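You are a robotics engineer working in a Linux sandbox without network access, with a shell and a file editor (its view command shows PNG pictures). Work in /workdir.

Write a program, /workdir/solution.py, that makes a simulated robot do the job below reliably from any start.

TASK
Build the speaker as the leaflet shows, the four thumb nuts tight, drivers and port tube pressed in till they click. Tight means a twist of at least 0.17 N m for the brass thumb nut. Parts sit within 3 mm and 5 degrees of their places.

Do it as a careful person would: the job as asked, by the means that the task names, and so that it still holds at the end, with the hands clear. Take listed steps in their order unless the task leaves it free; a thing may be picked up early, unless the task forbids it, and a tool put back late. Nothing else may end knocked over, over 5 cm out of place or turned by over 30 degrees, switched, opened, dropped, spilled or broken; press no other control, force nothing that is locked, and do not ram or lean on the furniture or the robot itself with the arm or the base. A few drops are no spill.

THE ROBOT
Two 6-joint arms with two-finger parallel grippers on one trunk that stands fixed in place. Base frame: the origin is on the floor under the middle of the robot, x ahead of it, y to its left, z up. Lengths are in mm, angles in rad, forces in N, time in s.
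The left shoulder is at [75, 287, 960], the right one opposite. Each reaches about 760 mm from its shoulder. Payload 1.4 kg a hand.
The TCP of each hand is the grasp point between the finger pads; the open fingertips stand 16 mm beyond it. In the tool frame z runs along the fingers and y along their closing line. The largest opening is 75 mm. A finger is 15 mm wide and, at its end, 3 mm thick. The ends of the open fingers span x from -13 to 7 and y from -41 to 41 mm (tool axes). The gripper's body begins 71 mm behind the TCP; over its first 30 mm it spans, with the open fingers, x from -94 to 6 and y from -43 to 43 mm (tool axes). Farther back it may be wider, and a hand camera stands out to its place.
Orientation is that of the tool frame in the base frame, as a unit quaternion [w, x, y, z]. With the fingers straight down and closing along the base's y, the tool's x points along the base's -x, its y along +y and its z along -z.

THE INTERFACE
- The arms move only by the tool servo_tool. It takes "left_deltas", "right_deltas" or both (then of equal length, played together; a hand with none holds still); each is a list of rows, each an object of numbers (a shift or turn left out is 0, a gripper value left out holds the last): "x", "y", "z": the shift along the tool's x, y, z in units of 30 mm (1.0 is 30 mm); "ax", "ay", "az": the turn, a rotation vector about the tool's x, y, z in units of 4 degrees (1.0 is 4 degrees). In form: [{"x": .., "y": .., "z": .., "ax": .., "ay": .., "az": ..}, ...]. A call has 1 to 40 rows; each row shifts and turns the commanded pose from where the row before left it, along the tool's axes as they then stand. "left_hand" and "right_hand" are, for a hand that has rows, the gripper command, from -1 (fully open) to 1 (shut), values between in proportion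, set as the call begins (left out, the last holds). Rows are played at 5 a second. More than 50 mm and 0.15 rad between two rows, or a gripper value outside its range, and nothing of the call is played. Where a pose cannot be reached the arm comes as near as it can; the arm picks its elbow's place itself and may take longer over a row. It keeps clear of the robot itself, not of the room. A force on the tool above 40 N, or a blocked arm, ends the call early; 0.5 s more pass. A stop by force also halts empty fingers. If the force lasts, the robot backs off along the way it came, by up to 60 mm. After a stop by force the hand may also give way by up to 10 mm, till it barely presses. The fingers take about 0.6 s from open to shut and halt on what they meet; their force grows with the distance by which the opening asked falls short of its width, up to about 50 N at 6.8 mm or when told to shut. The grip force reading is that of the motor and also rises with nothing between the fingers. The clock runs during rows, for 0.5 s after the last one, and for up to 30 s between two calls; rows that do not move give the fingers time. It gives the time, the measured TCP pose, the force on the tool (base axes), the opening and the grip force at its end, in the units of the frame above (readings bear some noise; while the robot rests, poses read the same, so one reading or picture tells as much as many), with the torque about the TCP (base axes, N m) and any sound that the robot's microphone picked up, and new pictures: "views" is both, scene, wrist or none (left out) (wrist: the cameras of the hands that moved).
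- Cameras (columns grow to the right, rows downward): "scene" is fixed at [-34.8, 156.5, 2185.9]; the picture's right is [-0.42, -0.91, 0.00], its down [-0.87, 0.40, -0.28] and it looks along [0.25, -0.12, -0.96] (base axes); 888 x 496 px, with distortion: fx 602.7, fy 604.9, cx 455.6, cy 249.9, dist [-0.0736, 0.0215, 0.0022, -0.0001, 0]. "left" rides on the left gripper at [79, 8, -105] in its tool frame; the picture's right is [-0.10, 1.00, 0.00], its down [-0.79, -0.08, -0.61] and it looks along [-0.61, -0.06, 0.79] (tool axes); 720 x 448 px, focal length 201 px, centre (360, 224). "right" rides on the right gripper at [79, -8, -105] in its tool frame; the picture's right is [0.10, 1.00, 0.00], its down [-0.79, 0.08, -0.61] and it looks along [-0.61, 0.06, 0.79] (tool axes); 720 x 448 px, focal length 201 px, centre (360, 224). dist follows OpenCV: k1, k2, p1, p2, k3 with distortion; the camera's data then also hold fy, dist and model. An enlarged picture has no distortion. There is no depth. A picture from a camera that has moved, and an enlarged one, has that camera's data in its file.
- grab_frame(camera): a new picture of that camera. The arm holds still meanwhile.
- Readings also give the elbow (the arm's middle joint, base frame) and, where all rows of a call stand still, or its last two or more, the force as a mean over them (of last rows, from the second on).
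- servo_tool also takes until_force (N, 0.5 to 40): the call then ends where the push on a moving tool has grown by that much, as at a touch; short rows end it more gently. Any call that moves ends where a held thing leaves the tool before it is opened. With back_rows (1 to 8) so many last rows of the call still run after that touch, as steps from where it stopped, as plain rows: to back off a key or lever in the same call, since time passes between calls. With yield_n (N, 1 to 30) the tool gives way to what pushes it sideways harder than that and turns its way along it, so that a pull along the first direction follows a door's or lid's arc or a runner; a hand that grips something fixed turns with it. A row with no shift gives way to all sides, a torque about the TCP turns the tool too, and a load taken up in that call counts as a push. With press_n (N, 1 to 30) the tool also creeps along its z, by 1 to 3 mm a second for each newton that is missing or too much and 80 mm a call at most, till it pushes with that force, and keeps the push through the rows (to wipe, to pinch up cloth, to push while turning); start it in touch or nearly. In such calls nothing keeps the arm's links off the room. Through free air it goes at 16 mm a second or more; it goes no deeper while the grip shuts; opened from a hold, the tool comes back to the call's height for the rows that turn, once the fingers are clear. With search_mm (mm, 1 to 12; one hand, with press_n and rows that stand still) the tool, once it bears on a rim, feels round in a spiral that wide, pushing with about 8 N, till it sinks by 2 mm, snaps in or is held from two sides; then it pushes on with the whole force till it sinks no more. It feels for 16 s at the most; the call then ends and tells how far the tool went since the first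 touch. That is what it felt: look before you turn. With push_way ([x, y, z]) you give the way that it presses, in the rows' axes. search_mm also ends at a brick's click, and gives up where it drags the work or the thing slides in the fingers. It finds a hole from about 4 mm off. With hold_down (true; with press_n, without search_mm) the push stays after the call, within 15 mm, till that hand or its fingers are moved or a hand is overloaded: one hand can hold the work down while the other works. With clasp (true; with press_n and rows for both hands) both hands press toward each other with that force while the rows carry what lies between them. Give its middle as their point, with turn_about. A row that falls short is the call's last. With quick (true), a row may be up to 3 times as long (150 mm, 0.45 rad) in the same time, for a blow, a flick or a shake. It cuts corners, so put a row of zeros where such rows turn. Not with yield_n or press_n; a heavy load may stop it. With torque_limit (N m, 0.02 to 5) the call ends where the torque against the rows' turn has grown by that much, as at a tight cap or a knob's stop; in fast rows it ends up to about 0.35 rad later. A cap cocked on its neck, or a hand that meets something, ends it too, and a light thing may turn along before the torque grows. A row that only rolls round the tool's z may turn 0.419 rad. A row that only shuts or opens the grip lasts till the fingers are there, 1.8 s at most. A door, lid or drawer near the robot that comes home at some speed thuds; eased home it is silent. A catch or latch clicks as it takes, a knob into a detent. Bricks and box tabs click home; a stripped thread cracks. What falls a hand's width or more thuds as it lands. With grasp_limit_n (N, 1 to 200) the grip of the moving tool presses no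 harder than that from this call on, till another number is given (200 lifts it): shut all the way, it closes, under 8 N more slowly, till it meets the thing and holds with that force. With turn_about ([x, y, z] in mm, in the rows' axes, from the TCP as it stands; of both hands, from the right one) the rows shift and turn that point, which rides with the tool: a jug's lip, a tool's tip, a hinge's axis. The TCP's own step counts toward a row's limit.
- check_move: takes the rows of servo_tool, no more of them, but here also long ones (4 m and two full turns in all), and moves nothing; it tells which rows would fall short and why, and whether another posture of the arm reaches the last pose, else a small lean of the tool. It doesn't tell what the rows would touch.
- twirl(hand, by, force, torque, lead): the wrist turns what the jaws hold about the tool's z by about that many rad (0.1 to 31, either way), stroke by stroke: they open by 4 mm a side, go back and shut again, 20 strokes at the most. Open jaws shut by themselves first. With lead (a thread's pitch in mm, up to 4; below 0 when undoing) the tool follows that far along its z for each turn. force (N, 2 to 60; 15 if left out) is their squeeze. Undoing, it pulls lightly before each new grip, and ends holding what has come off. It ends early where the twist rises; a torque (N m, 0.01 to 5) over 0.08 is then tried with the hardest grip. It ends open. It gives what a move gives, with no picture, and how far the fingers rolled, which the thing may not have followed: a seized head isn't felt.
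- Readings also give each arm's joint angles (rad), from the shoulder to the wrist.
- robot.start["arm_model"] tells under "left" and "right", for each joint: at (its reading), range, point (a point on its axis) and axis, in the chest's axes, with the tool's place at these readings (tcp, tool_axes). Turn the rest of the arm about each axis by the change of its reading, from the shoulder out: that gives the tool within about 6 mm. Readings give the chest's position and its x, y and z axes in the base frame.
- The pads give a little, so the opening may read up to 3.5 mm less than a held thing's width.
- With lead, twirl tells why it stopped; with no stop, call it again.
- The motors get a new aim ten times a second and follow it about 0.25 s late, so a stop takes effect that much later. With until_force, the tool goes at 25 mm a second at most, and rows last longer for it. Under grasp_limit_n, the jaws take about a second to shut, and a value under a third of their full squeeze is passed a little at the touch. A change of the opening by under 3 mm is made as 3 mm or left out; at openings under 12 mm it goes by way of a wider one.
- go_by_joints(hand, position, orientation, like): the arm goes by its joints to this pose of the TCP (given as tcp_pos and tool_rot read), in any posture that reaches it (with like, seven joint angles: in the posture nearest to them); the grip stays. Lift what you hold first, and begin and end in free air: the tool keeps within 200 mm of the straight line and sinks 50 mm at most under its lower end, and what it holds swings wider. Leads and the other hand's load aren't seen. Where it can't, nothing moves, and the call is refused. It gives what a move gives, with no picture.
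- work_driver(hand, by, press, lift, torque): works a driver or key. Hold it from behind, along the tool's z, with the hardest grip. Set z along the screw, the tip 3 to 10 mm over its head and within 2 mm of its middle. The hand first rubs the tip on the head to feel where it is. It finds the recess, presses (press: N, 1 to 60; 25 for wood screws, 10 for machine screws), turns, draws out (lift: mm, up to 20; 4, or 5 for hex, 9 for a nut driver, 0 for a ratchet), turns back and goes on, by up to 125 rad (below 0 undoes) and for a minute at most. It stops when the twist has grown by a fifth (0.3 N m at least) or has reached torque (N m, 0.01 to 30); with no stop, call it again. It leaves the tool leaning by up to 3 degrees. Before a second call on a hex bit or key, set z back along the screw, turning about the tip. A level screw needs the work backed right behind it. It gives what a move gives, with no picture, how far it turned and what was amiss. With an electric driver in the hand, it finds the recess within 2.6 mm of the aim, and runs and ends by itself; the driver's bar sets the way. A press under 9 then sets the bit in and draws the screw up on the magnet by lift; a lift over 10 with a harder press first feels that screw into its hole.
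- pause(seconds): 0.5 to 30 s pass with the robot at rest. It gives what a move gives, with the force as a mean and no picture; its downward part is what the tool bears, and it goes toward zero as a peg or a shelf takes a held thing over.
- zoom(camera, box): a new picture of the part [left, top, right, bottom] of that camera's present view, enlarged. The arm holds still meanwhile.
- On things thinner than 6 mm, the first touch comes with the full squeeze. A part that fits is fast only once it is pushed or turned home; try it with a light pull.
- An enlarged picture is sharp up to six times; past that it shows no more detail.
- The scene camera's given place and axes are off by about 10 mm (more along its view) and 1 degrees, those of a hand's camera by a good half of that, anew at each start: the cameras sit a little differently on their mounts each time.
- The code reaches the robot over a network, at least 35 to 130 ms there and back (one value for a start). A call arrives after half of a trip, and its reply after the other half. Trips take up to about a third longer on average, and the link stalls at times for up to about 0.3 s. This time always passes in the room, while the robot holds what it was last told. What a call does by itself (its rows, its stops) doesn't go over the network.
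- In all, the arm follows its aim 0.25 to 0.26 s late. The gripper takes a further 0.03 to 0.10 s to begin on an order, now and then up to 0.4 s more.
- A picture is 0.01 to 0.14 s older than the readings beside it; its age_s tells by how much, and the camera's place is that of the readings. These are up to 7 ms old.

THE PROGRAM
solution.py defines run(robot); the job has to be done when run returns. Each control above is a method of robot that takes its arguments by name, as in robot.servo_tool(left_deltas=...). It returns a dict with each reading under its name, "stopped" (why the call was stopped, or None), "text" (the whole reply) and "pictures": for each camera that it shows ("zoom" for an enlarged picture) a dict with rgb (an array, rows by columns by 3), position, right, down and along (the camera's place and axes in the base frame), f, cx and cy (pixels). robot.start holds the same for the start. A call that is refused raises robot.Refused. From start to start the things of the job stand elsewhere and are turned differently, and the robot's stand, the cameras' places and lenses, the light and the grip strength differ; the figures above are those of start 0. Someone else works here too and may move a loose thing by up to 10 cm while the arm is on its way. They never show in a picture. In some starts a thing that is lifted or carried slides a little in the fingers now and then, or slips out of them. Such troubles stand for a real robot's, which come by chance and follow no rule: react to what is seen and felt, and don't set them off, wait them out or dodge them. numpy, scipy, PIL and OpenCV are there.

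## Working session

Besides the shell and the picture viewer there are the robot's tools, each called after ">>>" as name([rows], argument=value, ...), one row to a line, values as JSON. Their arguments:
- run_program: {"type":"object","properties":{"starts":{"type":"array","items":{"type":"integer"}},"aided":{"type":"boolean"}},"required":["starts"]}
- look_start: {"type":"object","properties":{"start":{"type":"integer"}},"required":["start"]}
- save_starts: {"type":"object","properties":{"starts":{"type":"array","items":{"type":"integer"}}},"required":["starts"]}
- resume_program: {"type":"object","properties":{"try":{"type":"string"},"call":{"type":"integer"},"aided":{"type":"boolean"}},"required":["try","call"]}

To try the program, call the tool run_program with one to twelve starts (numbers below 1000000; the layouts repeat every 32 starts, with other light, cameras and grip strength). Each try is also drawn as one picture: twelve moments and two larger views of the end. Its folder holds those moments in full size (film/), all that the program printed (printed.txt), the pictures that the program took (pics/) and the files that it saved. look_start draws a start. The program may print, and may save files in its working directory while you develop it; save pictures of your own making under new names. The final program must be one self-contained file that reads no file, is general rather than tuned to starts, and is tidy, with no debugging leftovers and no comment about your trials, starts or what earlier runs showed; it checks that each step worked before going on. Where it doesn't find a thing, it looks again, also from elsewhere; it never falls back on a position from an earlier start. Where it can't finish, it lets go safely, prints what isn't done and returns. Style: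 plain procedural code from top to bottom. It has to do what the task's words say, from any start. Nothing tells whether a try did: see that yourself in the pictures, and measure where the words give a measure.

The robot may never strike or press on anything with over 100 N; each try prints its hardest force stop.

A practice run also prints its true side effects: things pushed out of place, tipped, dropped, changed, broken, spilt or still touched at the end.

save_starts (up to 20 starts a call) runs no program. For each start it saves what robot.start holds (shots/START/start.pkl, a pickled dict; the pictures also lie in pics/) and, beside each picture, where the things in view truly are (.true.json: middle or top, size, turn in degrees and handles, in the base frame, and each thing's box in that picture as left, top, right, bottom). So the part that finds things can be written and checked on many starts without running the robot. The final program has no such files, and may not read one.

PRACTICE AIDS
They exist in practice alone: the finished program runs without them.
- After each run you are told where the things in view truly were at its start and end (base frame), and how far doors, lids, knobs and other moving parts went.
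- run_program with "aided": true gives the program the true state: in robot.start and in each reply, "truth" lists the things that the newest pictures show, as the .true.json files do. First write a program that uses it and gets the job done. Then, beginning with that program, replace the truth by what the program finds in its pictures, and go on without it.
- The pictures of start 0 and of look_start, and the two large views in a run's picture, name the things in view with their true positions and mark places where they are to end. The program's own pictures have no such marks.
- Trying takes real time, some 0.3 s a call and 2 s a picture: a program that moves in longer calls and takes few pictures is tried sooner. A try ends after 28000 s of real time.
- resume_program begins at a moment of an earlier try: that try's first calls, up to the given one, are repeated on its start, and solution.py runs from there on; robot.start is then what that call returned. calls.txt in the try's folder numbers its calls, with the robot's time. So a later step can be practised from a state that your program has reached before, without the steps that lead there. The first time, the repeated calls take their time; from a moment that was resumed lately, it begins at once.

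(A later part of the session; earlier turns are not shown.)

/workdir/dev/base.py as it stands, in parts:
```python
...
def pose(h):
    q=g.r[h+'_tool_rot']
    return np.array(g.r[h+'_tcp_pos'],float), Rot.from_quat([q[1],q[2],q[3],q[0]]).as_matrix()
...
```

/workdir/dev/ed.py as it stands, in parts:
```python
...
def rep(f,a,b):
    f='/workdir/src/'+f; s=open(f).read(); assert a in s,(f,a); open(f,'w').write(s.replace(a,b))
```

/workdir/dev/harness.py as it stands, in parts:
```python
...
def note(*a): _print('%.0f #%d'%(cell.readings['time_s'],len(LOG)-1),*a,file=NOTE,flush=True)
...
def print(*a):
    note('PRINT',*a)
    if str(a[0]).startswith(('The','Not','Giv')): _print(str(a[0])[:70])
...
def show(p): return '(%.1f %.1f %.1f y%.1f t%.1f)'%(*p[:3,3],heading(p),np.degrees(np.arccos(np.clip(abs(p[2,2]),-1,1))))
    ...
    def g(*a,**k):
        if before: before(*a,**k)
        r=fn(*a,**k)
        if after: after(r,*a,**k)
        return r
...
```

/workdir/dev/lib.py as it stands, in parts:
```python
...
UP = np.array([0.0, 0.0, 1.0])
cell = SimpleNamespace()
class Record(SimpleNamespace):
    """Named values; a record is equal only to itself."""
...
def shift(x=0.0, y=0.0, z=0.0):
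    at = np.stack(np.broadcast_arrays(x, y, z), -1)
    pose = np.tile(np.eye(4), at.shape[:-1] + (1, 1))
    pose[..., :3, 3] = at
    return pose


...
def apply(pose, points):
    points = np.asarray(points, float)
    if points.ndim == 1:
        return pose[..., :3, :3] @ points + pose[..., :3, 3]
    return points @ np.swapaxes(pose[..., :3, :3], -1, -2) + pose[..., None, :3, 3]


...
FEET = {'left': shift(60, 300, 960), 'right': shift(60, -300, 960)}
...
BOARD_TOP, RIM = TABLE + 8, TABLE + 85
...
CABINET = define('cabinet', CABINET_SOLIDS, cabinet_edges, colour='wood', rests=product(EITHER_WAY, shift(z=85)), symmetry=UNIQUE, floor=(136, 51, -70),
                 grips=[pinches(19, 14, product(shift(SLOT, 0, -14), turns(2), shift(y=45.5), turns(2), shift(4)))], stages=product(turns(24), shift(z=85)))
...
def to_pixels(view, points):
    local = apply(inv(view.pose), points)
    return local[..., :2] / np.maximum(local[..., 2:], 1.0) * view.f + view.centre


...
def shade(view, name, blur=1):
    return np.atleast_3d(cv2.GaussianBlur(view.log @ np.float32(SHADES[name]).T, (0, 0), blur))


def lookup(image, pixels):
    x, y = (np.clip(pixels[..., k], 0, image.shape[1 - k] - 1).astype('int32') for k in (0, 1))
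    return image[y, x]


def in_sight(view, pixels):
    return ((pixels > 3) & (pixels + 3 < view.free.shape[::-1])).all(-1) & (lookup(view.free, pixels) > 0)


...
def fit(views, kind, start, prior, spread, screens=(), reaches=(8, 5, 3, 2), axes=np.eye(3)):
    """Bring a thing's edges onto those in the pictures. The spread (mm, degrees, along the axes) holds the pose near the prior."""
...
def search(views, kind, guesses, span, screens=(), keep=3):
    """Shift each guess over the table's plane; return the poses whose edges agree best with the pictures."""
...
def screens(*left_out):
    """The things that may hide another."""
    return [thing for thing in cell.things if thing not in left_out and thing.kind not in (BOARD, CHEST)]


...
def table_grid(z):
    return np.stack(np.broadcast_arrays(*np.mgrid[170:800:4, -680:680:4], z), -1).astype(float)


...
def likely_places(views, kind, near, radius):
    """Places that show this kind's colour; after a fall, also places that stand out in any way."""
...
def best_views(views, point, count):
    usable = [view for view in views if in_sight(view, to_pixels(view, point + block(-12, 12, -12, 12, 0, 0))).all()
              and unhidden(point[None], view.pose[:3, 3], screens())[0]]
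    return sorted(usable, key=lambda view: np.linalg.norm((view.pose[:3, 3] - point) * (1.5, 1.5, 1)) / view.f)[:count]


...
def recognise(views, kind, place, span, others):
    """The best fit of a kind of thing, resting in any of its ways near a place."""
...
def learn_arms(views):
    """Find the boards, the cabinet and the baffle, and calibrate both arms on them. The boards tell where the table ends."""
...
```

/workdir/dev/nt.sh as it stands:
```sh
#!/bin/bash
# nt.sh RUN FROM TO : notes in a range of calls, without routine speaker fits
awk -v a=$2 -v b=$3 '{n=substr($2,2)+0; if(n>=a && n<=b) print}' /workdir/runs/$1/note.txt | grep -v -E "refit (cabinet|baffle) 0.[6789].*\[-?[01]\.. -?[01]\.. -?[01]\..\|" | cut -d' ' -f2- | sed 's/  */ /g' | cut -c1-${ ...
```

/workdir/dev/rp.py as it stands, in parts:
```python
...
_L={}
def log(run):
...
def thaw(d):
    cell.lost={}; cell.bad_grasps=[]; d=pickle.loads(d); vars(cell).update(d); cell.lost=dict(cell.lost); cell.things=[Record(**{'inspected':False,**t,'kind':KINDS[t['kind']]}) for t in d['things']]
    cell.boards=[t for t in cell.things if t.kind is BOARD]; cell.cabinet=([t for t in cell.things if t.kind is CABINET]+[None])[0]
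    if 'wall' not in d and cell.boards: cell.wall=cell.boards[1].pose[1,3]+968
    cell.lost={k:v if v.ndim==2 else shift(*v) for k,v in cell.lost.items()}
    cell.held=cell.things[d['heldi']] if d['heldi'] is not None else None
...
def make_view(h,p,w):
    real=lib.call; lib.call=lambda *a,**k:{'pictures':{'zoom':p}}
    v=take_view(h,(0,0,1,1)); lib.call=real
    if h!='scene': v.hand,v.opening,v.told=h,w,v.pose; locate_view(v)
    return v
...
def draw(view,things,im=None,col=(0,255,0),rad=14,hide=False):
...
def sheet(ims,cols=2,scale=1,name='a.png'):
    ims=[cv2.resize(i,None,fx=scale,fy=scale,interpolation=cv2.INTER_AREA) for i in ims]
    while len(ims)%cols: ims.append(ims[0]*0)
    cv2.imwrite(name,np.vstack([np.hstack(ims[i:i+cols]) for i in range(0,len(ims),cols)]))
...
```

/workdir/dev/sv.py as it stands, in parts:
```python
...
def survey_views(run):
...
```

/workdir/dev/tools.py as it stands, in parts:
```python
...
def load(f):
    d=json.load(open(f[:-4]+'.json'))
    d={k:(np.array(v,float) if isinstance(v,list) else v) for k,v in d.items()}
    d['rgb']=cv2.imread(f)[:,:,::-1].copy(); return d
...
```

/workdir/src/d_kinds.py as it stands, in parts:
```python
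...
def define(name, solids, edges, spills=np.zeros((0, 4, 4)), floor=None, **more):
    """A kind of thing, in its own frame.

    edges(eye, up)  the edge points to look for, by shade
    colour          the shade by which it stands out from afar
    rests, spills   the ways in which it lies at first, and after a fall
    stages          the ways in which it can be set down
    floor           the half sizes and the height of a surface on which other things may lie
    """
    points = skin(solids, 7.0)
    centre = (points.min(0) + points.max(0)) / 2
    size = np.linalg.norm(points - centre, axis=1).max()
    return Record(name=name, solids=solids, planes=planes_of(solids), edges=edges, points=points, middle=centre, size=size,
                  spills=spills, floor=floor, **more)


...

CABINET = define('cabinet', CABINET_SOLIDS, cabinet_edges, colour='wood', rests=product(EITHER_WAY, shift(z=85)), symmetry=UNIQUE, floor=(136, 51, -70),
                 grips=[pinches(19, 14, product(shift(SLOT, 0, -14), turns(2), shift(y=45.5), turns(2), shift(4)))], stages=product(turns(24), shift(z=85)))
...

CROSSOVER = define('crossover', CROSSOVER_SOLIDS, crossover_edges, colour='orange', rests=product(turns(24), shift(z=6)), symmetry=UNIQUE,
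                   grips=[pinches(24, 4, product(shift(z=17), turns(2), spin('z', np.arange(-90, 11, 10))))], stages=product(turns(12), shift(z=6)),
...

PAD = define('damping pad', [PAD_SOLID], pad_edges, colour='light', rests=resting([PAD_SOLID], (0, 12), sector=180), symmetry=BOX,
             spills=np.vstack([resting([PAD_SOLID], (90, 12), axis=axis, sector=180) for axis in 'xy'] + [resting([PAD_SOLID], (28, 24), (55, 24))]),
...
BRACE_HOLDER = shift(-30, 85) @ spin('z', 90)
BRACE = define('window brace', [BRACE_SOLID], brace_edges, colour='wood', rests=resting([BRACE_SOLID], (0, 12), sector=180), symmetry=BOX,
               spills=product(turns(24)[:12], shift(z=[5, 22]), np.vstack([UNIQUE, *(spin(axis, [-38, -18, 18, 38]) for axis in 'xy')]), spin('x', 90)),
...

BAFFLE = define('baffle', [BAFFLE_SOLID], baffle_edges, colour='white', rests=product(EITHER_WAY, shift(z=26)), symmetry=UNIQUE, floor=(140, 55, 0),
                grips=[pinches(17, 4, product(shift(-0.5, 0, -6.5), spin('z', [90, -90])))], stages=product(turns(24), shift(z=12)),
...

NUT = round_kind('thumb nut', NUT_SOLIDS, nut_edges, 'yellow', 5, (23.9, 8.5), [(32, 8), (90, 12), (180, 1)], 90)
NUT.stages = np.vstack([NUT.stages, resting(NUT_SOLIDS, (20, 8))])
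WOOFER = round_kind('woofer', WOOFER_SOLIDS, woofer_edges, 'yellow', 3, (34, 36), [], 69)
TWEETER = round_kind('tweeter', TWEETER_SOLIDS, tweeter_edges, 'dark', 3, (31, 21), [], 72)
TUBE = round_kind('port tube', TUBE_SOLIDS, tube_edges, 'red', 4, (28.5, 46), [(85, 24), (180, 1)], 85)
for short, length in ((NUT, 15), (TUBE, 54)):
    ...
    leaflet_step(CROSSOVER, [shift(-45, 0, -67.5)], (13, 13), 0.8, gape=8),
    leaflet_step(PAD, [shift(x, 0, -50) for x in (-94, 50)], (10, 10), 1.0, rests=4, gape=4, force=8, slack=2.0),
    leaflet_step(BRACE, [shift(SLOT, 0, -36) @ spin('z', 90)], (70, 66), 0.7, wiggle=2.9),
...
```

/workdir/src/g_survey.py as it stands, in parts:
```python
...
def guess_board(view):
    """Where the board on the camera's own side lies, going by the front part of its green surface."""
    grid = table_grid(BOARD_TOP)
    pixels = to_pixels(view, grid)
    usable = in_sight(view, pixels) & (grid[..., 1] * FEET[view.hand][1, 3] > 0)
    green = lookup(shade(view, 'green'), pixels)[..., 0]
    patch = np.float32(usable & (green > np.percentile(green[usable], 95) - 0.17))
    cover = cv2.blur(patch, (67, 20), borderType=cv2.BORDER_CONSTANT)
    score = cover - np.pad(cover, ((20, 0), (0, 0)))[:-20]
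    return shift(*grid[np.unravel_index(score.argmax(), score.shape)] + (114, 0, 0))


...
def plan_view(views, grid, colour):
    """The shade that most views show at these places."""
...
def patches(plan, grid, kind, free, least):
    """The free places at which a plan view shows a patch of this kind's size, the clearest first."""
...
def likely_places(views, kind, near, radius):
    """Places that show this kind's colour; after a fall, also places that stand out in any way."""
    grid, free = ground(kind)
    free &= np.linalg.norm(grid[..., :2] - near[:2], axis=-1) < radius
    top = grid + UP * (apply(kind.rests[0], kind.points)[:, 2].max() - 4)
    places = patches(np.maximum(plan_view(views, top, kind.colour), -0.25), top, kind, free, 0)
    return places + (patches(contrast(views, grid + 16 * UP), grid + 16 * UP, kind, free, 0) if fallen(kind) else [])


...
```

```bash
cd /workdir/dev; cat > t1.py <<'EOF'
from sv import *
run='040_start125'
V=survey_views(run)
try: learn_arms(V)
except Trouble as e: print(e)
print([show(b.pose) for b in cell.boards], cell.flaws)
near=np.mean([b.pose[:3,3] for b in cell.boards],0)
ims=[]
for p in likely_places(V,CABINET,near,260)[:3]:
    close=best_views(V,p[:3,3],3); f=recognise(close,CABINET,p,24,screens()); print(show(p),[V.index(v) for v in close],show(f.pose),f.share,f.count,f.shown)
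    if not ims:
        for v in close:
            ims.append(draw(v,[Record(kind=CABINET,pose=f.pose)],rad=12)); g=fit([v],CABINET,f.pose,f.pose,[15,15,15,3,3,3],(),(14,8,5,3,2)); print('   ',show(g.pose),g.share)
sheet(ims,2)
EOF
python3 t1.py
```

```text
the cabinet was not found
['(528.0 132.0 748.0 y0.0 t0.0)', '(393.0 -235.2 748.0 y-4.0 t0.0)'] {'left': array([  1.5 ,   1.97,  -1.41,  -5.88,   1.45,  -0.88,   1.29,  -2.95,  12.72,  13.06,  -0.7 ,  -0.59,  -1.48,  -0.33,   0.55, -10.31,   7.65,   9.58,  -0.35,   0.39,  -0.13]), 'right': array([  3.54,  -0.24,   1.08,   1.79,  -1.84,  -2.07,   1.46,  -3.3 ,  11.84,  13.45,   0.7 ,   0.59,  -0.75,   0.03,  -0.54,   6.36,   0.32, -11.35,   0.17,   0.34,   0.1 ])}
(474.0 96.0 853.0 y82.5 t0.0) [3, 2, 1] (474.4 79.9 833.9 y-101.3 t4.0) 0.278616593039448 378.36133334757045 1346
    (478.4 83.4 829.1 y-103.3 t7.3) 0.3554752164126176
    (481.6 86.6 856.8 y-99.4 t4.1) 0.32009919425764916
    (484.2 84.2 825.9 y-98.8 t4.0) 0.47114454828960206
(310.0 156.0 845.0 y90.0 t0.0) [0, 1, 2] (292.2 151.7 827.8 y-95.4 t2.1) 0.13592343480505775 199.39967885901973 1455
```

View /workdir/dev/a.png

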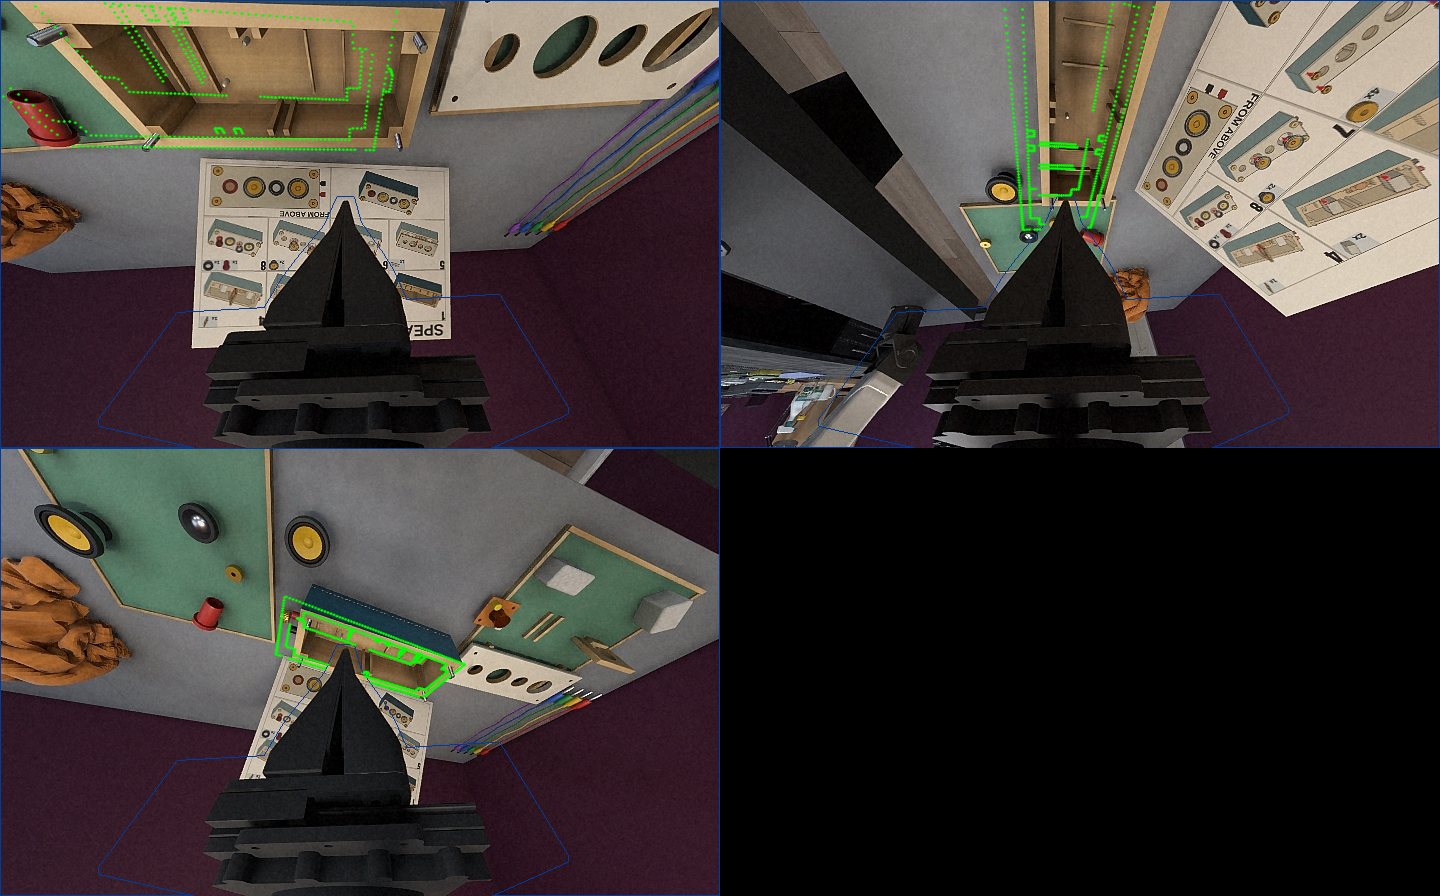

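```bash
cd /workdir/dev; cat > t1.py <<'EOF'
from sv import *
run='040_start125'
V=survey_views(run); view=V[0]
grid = table_grid(BOARD_TOP); pixels = to_pixels(view, grid)
usable = in_sight(view, pixels) & (grid[..., 1] * FEET[view.hand][1, 3] > 0)
green = lookup(shade(view, 'green'), pixels)[..., 0]
print(np.percentile(green[usable],[5,25,50,75,90,95,99]))
patch = np.float32(usable & (green > np.percentile(green[usable], 95) - 0.17))
a=lookup(np.exp(view.log)-12,pixels)[...,::-1]*usable[...,None]
b=np.repeat(((green-green[usable].min())/np.ptp(green[usable])*255*usable)[...,None],3,2)
c=np.repeat(patch[...,None]*255,3,2)
sheet([np.ascontiguousarray(x[::-1,::-1]).astype('uint8')[:,:170] for x in (a,b,c)],3,2.5)
EOF
python3 t1.py
```

```text
[-0.13 -0.03 -0.02  0.01  0.34  0.38  0.46]
```

View /workdir/dev/a.png

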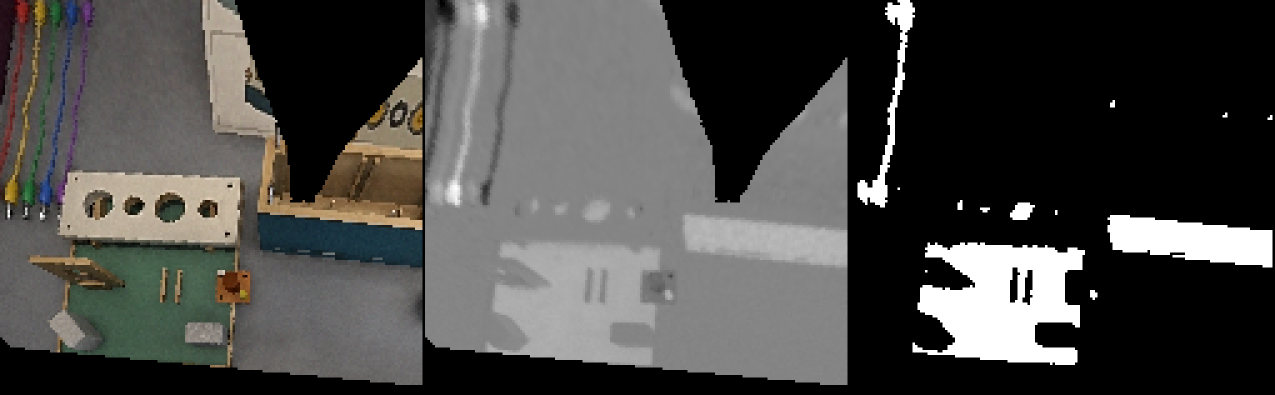

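```bash
cd /workdir/dev; cat > t1.py <<'EOF'
from sv import *
import os
D=[]
for d in sorted(glob.glob('/workdir/runs/03[1-9]*')+glob.glob('/workdir/runs/040*')):
    run=os.path.basename(d)
    try:
        L,E=log(run)
        if len(E)<30 or L[1]['name']=='start': continue
        thaw(E[20]['world']); boards=[b.pose for b in cell.boards]
        files=sorted(glob.glob(d+'/pics/*_zoom.png'),key=lambda f:int(f.split('/')[-1].split('_')[0]))
        for k,b in zip((1,8),boards):
            e=E[k]; h=e['kw']['camera']; cell.flaws=e['flaws']; p=dict(e['pics']['zoom']); p['rgb']=cv2.imread(files[k])[:,:,::-1].copy(); view=make_view(h,p,0)
            grid = table_grid(BOARD_TOP); pixels = to_pixels(view, grid)
            usable = in_sight(view, pixels) & (grid[..., 1] * FEET[view.hand][1, 3] > 0)
            D.append((run,h,usable,lookup(shade(view,'green'),pixels)[...,0],lookup(shade(view,'yellow'),pixels)[...,0],b[:2,3]))
    except Exception as x: print(run,repr(x))
    rp_=__import__('rp'); rp_._L.clear()
pickle.dump(D,open('/tmp/gb.pkl','wb')); print(len(D))
EOF
python3 t1.py | tail -5; cat > t3.py <<'EOF'
from rp import *
D=pickle.load(open('/tmp/gb.pkl','rb')); grid=table_grid(BOARD_TOP)
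def old(u,g,y):
    patch=np.float32(u&(g>np.percentile(g[u],95)-0.17)); cover=cv2.blur(patch,(67,20),borderType=cv2.BORDER_CONSTANT)
    return cover-np.pad(cover,((20,0),(0,0)))[:-20]
def new(u,g,y,t=-0.2):
    u=u&(y>t); return old(u,g,y)
def new2(u,g,y,t=-0.2):
    u=u&(y>t); patch=np.float32(u&(g>np.percentile(g[u],95)-0.17)); cover=cv2.blur(patch,(67,20),borderType=cv2.BORDER_CONSTANT)
    return cover-np.pad(cover,((20,0),(0,0)))[:-20]+0.5*np.pad(cover,((0,15),(0,0)))[15:]
ys=[]
for run,h,u,g,y,b in D:
    m=u&(np.abs(grid[...,:2]-b+(70,0))<(50,100)).all(-1)&(g>np.percentile(g[u],95)-0.17); ys.append(np.median(y[m]))
print('board yellow',np.percentile(ys,[0,5,50,95,100]))
for f in (old,new,new2):
    R=[]
    for run,h,u,g,y,b in D:
        s=f(u,g,y); at=grid[...,:2]+(114,0); near=np.linalg.norm(at-b,axis=-1)<90
        e=at[np.unravel_index((s*near).argmax(),s.shape)]-b; R.append((s[near].max()-s[~near].max(),*e))
    R=np.array(R); print(f.__name__,'margin',np.sort(R[:,0])[:8],'err',R[:,1:].mean(0),R[:,1:].std(0),np.abs(R[:,1:]).max(0))
EOF
python3 t3.py
```

```text
031_start35 FileNotFoundError(2, 'No such file or directory')
130
board yellow [-0.02  0.01  0.05  0.09  0.12]
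old margin [0.05 0.06 0.06 0.06 0.06 0.07 0.07 0.08] err [11.62 -2.22] [18.74 16.27] [55.6  64.09]
new margin [0.05 0.06 0.06 0.06 0.07 0.08 0.08 0.08] err [11.56 -2.34] [18.71 16.52] [55.6  64.09]
new2 margin [0.09 0.1  0.1  0.11 0.12 0.14 0.14 0.14] err [11.25 -1.94] [18.76 15.92] [55.6  60.09]
```

```bash
cd /workdir/dev; python3 - <<'EOF'
s=open('t3.py').read()
s=s.replace("R.append((s[near].max()-s[~near].max(),*e))","R.append((s[near].max()-s[np.linalg.norm(at-b,axis=-1)>200].max(),*e))")
s=s.replace("ys=[]","""from sv import survey_views
view=survey_views('040_start125')[0]; pixels=to_pixels(view,grid)
D.append(('125','left',in_sight(view,pixels)&(grid[...,1]>0),lookup(shade(view,'green'),pixels)[...,0],lookup(shade(view,'yellow'),pixels)[...,0],np.array([405,431])))
ys=[]""")
open('t3.py','w').write(s)
EOF
python3 t3.py
```

```text
board yellow [-0.02  0.01  0.05  0.09  0.12]
old margin [-0.03  0.06  0.07  0.09  0.12  0.21  0.22  0.23] err [11.34 -2.1 ] [18.94 16.26] [55.6  64.09]
new margin [0.26 0.26 0.29 0.32 0.32 0.32 0.33 0.33] err [11.28 -2.23] [18.91 16.51] [55.6  64.09]
new2 margin [0.46 0.47 0.5  0.52 0.54 0.54 0.55 0.56] err [10.97 -1.83] [18.96 15.91] [55.6  60.09]
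```

```bash
cd /workdir/dev; cat > t2.py <<'EOF'
from ed import *
rep('g_survey.py','''    usable = in_sight(view, pixels) & (grid[..., 1] * FEET[view.hand][1, 3] > 0)
    green = lookup(shade(view, 'green'), pixels)[..., 0]
''','''    green, yellow = (lookup(shade(view, colour), pixels)[..., 0] for colour in ('green', 'yellow'))
    usable = in_sight(view, pixels) & (grid[..., 1] * FEET[view.hand][1, 3] > 0) & (yellow > -0.2)
''')
rep('g_survey.py','''[:-20]
''','''[:-20] + 0.5 * np.pad(cover, ((0, 15), (0, 0)))[15:]
''')
rep('g_survey.py','going by the front part of its green surface.','going by the front part of its green surface. The cabinet is a bluer green.')
rep('g_survey.py','''    top = grid + UP * (apply(kind.rests[0], kind.points)[:, 2].max() - 4)
    places = patches(np.maximum(plan_view(views, top, kind.colour), -0.25), top, kind, free, 0)
''','''    colour, height = kind.colour
    top = grid + height * UP
    places = patches(np.maximum(plan_view(views, top, colour), -0.25), top, kind, free, 0)
''')
rep('d_kinds.py','the shade by which it stands out from afar','the shade by which it stands out from afar, and at what height')
rep('d_kinds.py',"cabinet_edges, colour='wood'","cabinet_edges, colour=('wood', 81)")
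rep('d_kinds.py',"colour='orange'","colour=('orange', 24)")
rep('d_kinds.py',"colour='light'","colour=('light', 36)")
rep('d_kinds.py',"brace_edges, colour='wood'","brace_edges, colour=('wood', 64)")
rep('d_kinds.py',"colour='white'","colour=('white', 22)")
rep('d_kinds.py',"nut_edges, 'yellow'","nut_edges, ('yellow', 11)")
rep('d_kinds.py',"woofer_edges, 'yellow'","woofer_edges, ('yellow', 37)")
rep('d_kinds.py',"tweeter_edges, 'dark'","tweeter_edges, ('dark', 23)")
rep('d_kinds.py',"tube_edges, 'red'","tube_edges, ('red', 22)")
rep('d_kinds.py',"[shift(x, 0, -50) for x in (-94, 50)], (10, 10), 1.0, rests=4,","[shift(x, 0, -49.4) for x in (-94, 50)], (9.5, 9.5), 1.0, rests=3.5,")
EOF
python3 t2.py; ./build.sh dev/x0.py; (python3 sv.py $(cd ../runs; ls -d 040* 039*) > /tmp/sv.txt 2>&1 &); cd ..; dev/nt.sh 040_start117 395 565 130 | grep -v "PECK" | awk '/FELT|TAKE|PRINT|refit thumb|taken/ || (/ off /&&++n%3==0)' | head -75
```

```text
#397 off [1.0 2.2 6.1|0.0 -0.2 -0.1] F [-1. 0. 5.] w 22.1
#401 off [-0.1 -1.7 6.1|-0.0 -0.0 -0.3] F [1. 1. 5.] w 22.1
#405 off [-1.0 0.9 6.1|0.2 -0.1 0.1] F [ 1. -1. 6.] w 22.1
#407 refit thumb nut 0.72 n44 [-0.1 -0.0 0.1|0.2 -0.1 0.0]
#412 FELT [0.0 0.0 0.1|0.0 0.0 0.0]
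#413 off [-0.2 -0.2 10.9|-0.1 0.3 -0.0] F [-1. -0. 0.] w 22.1
#417 off [-1.8 -1.5 0.7|0.1 -0.1 -0.0] F [ 0. -1. -0.] w 22.1
#423 refit thumb nut 0.80 n71 [1.5 0.4 -0.0|-0.0 0.0 0.1]
#423 refit thumb nut 0.80 n70 [1.8 0.8 -0.8|-0.5 -0.7 -0.9]
#425 TAKE thumb nut (289.5 -288.6 762.4 y-6.1 t4.3) right span 23.9 (292.1 -288.3 769.2 y-170.8 t11.0) merit 0.69 final (502.9 -47
#427 refit thumb nut 0.79 n70 [-3.2 -0.5 -0.1|-0.0 -0.0 -0.1]
#427 refit thumb nut 0.85 n75 [-3.2 0.5 -0.3|0.1 0.1 0.1]
#428 refit thumb nut 0.75 n66 [0.3 0.5 -1.0|-2.3 2.5 -2.8]
#431 taken F [-0.4 0.3 -2.1] T [ 0.01 -0.03 -0.02] w 22.7 g 60.0 
#434 refit thumb nut 0.71 n43 [0.1 0.4 -0.1|1.6 0.1 -0.0]
#438 off [-4.7 -1.6 4.2|-0.6 -0.1 0.1] F [3. 2. 3.] w 22.4
#439 FELT [-0.1 0.6 -1.7|0.0 0.0 0.0]
#442 off [-1.2 -0.8 6.0|-0.6 0.1 -0.1] F [4. 0. 4.] w 22.4
#446 off [-0.1 -0.2 5.9|-0.3 0.4 -0.1] F [2. 1. 3.] w 22.4
#451 off [-1.5 0.3 11.3|-0.1 0.4 -0.2] F [-1. -1. -0.] w 22.4
#454 off [0.4 -1.6 6.1|-0.2 0.2 0.1] F [ 3. -0. 4.] w 22.4
#456 refit thumb nut 0.75 n45 [0.1 -0.3 -0.1|2.3 0.0 -0.0]
#461 off [-6.4 -0.2 3.6|-0.5 0.2 -0.2] F [1. 0. 4.] w 22.4
#462 FELT [-0.1 0.9 -2.3|0.0 0.0 0.0]
#466 off [0.9 0.5 10.5|-0.1 0.0 0.0] F [1. 0. 1.] w 22.4
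#470 off [-0.4 -0.0 10.6|0.3 0.3 -0.1] F [ 1. -0. 1.] w 22.4
#474 off [-2.6 0.4 6.0|-0.1 0.3 -0.1] F [ 3. -0. 2.] w 22.4
#476 refit thumb nut 0.73 n43 [-0.0 0.0 0.2|1.0 0.2 -0.0]
#481 FELT [-0.2 0.9 -2.2|0.0 0.0 0.0]
#482 off [0.5 0.5 6.7|0.1 -0.3 0.0] F [ 2. -0. 0.] w 22.4
#486 off [-1.1 -1.0 13.2|-0.1 0.3 -0.0] F [-0. 1. -1.] w 22.4
#490 off [0.7 -1.3 11.0|0.1 -0.1 0.2] F [ 0. -0. 0.] w 22.4
#494 off [-0.3 0.5 11.5|-0.1 0.1 -0.1] F [-1. -0. -0.] w 22.4
#497 refit thumb nut 0.74 n44 [-0.0 0.1 0.2|0.4 0.1 -0.0]
#501 off [-4.9 -1.2 4.0|-0.3 0.2 0.0] F [2. 1. 4.] w 22.4
#502 FELT [-0.1 0.8 -1.9|0.0 0.0 0.0]
#505 off [-1.1 0.5 13.3|-0.1 0.3 0.0] F [2. 0. 1.] w 22.4
#509 off [-0.0 -0.5 6.2|-0.4 0.5 -0.1] F [1. 1. 2.] w 22.4
#513 off [-1.3 -0.3 6.0|0.0 -0.1 0.0] F [-1. -0. 2.] w 22.4
#517 off [0.5 0.6 9.8|0.1 -0.2 -0.0] F [ 2. 0. -0.] w 22.4
#520 refit thumb nut 0.73 n44 [-0.0 0.1 0.2|0.2 0.1 0.0]
#524 off [-4.5 -0.7 4.0|-0.3 0.3 -0.1] F [3. 1. 3.] w 22.4
#525 FELT [-0.1 0.8 -1.9|0.0 0.0 0.0]
#528 off [0.6 0.5 5.2|-0.1 0.2 0.0] F [-6. -2. -1.] w 22.4
#532 off [0.3 0.1 8.8|0.1 -0.1 0.1] F [ 2. 1. -1.] w 22.4
#536 off [-0.5 -2.9 6.2|-0.0 -0.1 0.1] F [ 1. -0. 1.] w 22.4
#541 refit thumb nut 0.75 n44 [0.0 0.1 0.2|0.2 -0.1 0.0]
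#544 off [-0.7 -0.5 16.3|-0.3 0.2 -0.1] F [-0. -1. 0.] w 22.4
#546 FELT [-0.1 1.0 -2.3|0.0 0.0 0.0]
#548 off [-0.6 -0.8 11.1|0.0 0.2 -0.1] F [1. 1. 0.] w 22.4
#552 off [2.0 0.2 4.1|-0.0 0.1 0.0] F [-0. 1. 0.] w 22.4
#557 off [-0.8 0.6 8.5|0.1 -0.2 -0.1] F [-0. -0. -0.] w 22.1
#560 PRINT the thumb nut does not go in; trying again
#564 refit thumb nut 0.75 n43 [-0.0 -0.0 0.1|-0.2 0.2 0.0]
```

```bash
cd /workdir/dev; cat > t1.py <<'EOF'
import glob,re,numpy as np
Z=[];S=[]
for d in sorted(glob.glob('/workdir/runs/03[89]*')+glob.glob('/workdir/runs/040*')):
    L=open(d+'/note.txt').read().split('\n'); kind=None; seq=[]
    for i,l in enumerate(L):
        if ' TAKE ' in l: kind=l.split('TAKE ')[1].split(' (')[0]; seq=[]
        if l.endswith('PECK') and kind=='thumb nut' and ' off ' in L[i+1] and not any('FELT' in x for x in L[i+1:i+3]):
            v=[float(x) for x in re.search(r'\[(.*?)\|',L[i+1]).group(1).split()]; F=[float(x) for x in re.search(r'F \[(.*?)\]',L[i+1]).group(1).split()]
            seq.append(v+F); Z.append(v+F)
        if 'let go' in l and kind=='thumb nut' and seq: S.append(seq); seq=[]
Z=np.array(Z); h,e=np.histogram(Z[:,2],np.arange(-2,9,.5)); print({float(a):int(b) for a,b in zip(e,h)})
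print('pecks',np.bincount([len(s) for s in S]))
for s in S:
    s=np.array(s)
    for k,p in enumerate(s[:-1]):
        if 4<=p[2]<5.3: print(p,'-> next',len(s)-1-k,'final',s[-1,:3])
EOF
python3 t1.py; cd ..; dev/nt.sh 040_start121 283 300 170 | grep -v PECK; dev/nt.sh 040_start124 347 362 170| grep -v PECK;  dev/nt.sh 040_start126 596 616 170| grep -v PECK
```

```text
{-2.0: 0, -1.5: 0, -1.0: 0, -0.5: 2, 0.0: 41, 0.5: 22, 1.0: 11, 1.5: 21, 2.0: 15, 2.5: 15, 3.0: 4, 3.5: 3, 4.0: 5, 4.5: 0, 5.0: 8, 5.5: 116, 6.0: 244, 6.5: 13, 7.0: 0, 7.5: 0, 8.0: 5}
pecks [ 0 53 27 13 10  5  2  4  2  3  3  6  1  0  0  0  0  1  1  0  0  0  1  1
  2]
[-0.8  0.4  5.1 -1.  -1.   1. ] -> next 1 final [-0.5  0.3  2.3]
[ 0.2  0.2  4.3  0.  -0.   1. ] -> next 1 final [-0.6 -0.2  2.1]
[ 0.2  1.   4.4  0.  -1.   1. ] -> next 6 final [ 2.6  0.3 -0.1]
[1.4 0.3 4.3 1.  1.  1. ] -> next 5 final [ 2.6  0.3 -0.1]
[-0.3 -0.6  4.3 -0.   0.  -0. ] -> next 3 final [ 0.9 -0.2  2. ]
[ 0.6  0.5  5.2 -6.  -2.  -1. ] -> next 7 final [0.  2.1 6.3]
[ 2.   0.2  4.1 -0.   1.   0. ] -> next 2 final [0.  2.1 6.3]
[ 0.6  1.1  5.1 -1.   0.   3. ] -> next 1 final [1.  0.4 1.9]
#283 refit thumb nut 0.70 n62 [1.3 0.1 -0.0|-0.0 0.0 -0.4]
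#283 refit thumb nut 0.75 n67 [1.8 0.4 -1.1|0.6 0.1 0.6]
#283 CHECKPOINT fill thumb nut real 525 cpu 38
#285 TAKE thumb nut (714.7 -271.5 754.5 y7.4 t4.1) right span 23.9 (705.4 -272.8 757.3 y-175.2 t49.1) merit 0.00 stop (553.4 -93.6 756.5 y103.4 t20.0)
#287 refit woofer 0.80 n115 [-0.8 3.8 0.1|-0.7 0.3 -1.5]
#288 refit thumb nut 0.00 n0 [0.0 0.0 0.0|0.0 0.0 0.0]
#289 PRINT something is in the way at the thumb nut; trying again
#289 GET CLEAR F [-2. 0.7 1.9] T [-0.03 -0.01 -0.02] w 28.8 g 0.2 
#291 LOOK AGAIN
#292 CHECKPOINT fill thumb nut real 540 cpu 40
#294 TAKE thumb nut (714.7 -271.5 754.5 y7.4 t4.1) right span 23.9 (705.4 -272.8 757.3 y-175.2 t49.1) merit 0.01 stop (509.6 -3.1 756.5 y90.0 t20.0)
#297 refit thumb nut 0.00 n0 [0.0 0.0 0.0|0.0 0.0 0.0]
#300 taken F [ 1. -0.7 -0.2] T [-0.01 -0.02 0.02] w 21.0 g 56.9 
#300 SET DOWN (509.6 -3.1 756.5 y90.0 t20.0)
#348 refit thumb nut 0.67 n59 [0.2 0.9 -0.1|-0.0 0.0 -0.5]
#348 refit thumb nut 0.81 n72 [1.0 2.0 -2.5|-0.1 -0.0 0.1]
#348 CHECKPOINT fill thumb nut real 609 cpu 38
#350 TAKE thumb nut (262.0 -269.9 755.5 y179.5 t32.4) right span 23.9 (265.6 -268.5 763.2 y-165.0 t6.1) merit 0.30 stop (438.5 53.4 756.5 y-60.9 t20.0)
#353 refit thumb nut 0.79 n70 [-2.0 0.6 -1.6|-0.2 2.8 -0.7]
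#354 PRINT something is in the way at the thumb nut; trying again
#354 GET CLEAR F [-1.4 -0.8 7.2] T [-0.03 -0.05 0.03] w 28.7 g 0.1 
#356 LOOK AGAIN
#357 CHECKPOINT fill thumb nut real 625 cpu 41
#359 TAKE thumb nut (260.0 -269.2 753.8 y178.9 t29.6) right span 23.9 (264.1 -271.6 761.0 y170.4 t15.7) merit 0.17 stop (438.5 53.4 756.5 y-60.9 t20.0)
#362 refit thumb nut 0.81 n71 [-0.8 1.2 0.1|0.5 0.1 0.0]
#596 HEARD snap
#596 press 0 F20 Tx -0.04
#597 pressed True
#597 CHECKPOINT fill tweeter real 1067 cpu 44
#599 TAKE tweeter (286.7 -224.2 774.9 y-1.3 t0.4) right span 42.0 (287.7 -225.2 783.9 y133.7 t7.1) merit 0.94 final (347.2 31.2 849.0 y-61.2 t0.0)
#602 refit tweeter 0.89 n98 [-2.1 0.4 -2.0|0.2 0.3 -0.9]
#604 PRINT the tweeter was missed; trying again
#604 GET CLEAR F [-1.1 -0.6 -0.1] T [ 0.01 -0.01 0.03] w 0.0 g 41.7 
#604 FORGET tweeter (283.5 -224.7 773.3 y-46.0 t0.0)
#607 LOOK AGAIN
#608 CHECKPOINT fill tweeter real 1077 cpu 45
#610 CHANGED tweeter ['(302.0 -288.1 761.5 y0.0 t0.0)', '(214.0 -432.1 753.5 y0.0 t0.0)', '(210.0 -532.1 753.5 y0.0 t0.0)', '(258.0 -404.1 761.5 y0.0 t0.0)'] TRUE ['300 -
#610 INSPECT tweeter (302.0 -288.1 761.5 y0.0 t0.0)
#616 refit tweeter 0.17 n19 [-6.3 0.9 -1.7|0.2 -0.3 0.0]
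#616 refit tweeter 0.87 n96 [-1.4 1.1 -1.3|0.1 0.5 -0.1]
#616 refit tweeter 0.87 n96 [-1.6 1.3 -1.2|0.4 0.1 -0.0]
#616 refit tweeter 0.89 n98 [0.0 0.1 -0.0|0.1 -0.0 -0.0]
#616 inspected True (292.4 -283.4 759.4 y-0.7 t0.3) up 1.00 TRUE ['300 -273 761 y-81 t0']
```

```bash
sleep 420; cat /tmp/sv.txt
```

```text
039_start106 missing [] 
039_start107 missing [] 
039_start108 missing [] 
039_start109 missing [] 
039_start110 missing [] 
039_start111 missing [] 
039_start112 missing [] 
039_start113 missing [] 
039_start114 missing [] 
039_start115 missing [] 
039_start116 missing []  cabinet [13.  4. -1.] t0/0 turn 0; baffle [17.  5. -0.] t0/0 turn 0; window brace [-7. -1. -1.] t0/0 turn 179; damping pad [-17.  -5.   0.] t2/0 turn -179; damping pad [-17.  -6.   1.] t1/0 turn 0; thumb nut [ 7.  1. -1.] t3/0 turn 1; thumb nut [-129.  -41.   -0.] t3/0 turn 73; thumb nut [14.  5. -1.] t1/0 turn 71; woofer [42. 13.  1.] t0/0 turn 40; woofer [17.  6.  1.] t3/0 turn -11; tweeter [26.  8.  1.] t2/0 turn 174; port tube [38. 12. -0.] t81/84 turn 156;
040_start117 missing [] 
040_start118 missing [] 
040_start119 missing []  thumb nut [1. 0. 1.] t11/27 turn -17;
040_start120 missing [] 
040_start121 missing [] 
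040_start122 missing [] 
040_start123 missing [] 
040_start124 missing [] 
040_start125 missing [] 
040_start126 missing [] 
040_start127 missing [] 
040_start141 missing [] 
```

```bash
cd /workdir; dev/nt.sh 039_start116 0 33 100 | grep "thumb nut ("; python3 - <<'EOF'
import pickle
L=pickle.load(open('/workdir/runs/039_start116/log.pkl','rb'))
print([t['centre'] for t in L[0]['r']['truth'] if 'nut' in t['name']])
EOF
rm -rf /tmp/src_040; cp -r src /tmp/src_040; du -sh runs; df -h /workdir | tail -1
```

```text
#32 thumb nut (266.1 -266.2 754.3 y2.3 t2.3) 
#32 thumb nut (311.9 -204.6 755.6 y6.1 t3.8) 
#32 thumb nut (481.1 -398.7 755.2 y-0.7 t3.2) 
#32 thumb nut (309.4 -452.6 755.6 y5.0 t1.4) 
[[273.0, -269.0, 755.0], [319.0, -208.0, 755.0], [317.0, -455.0, 755.0]]
7.8G	runs
/dev/vda        252G   11G   71G  14% /
```

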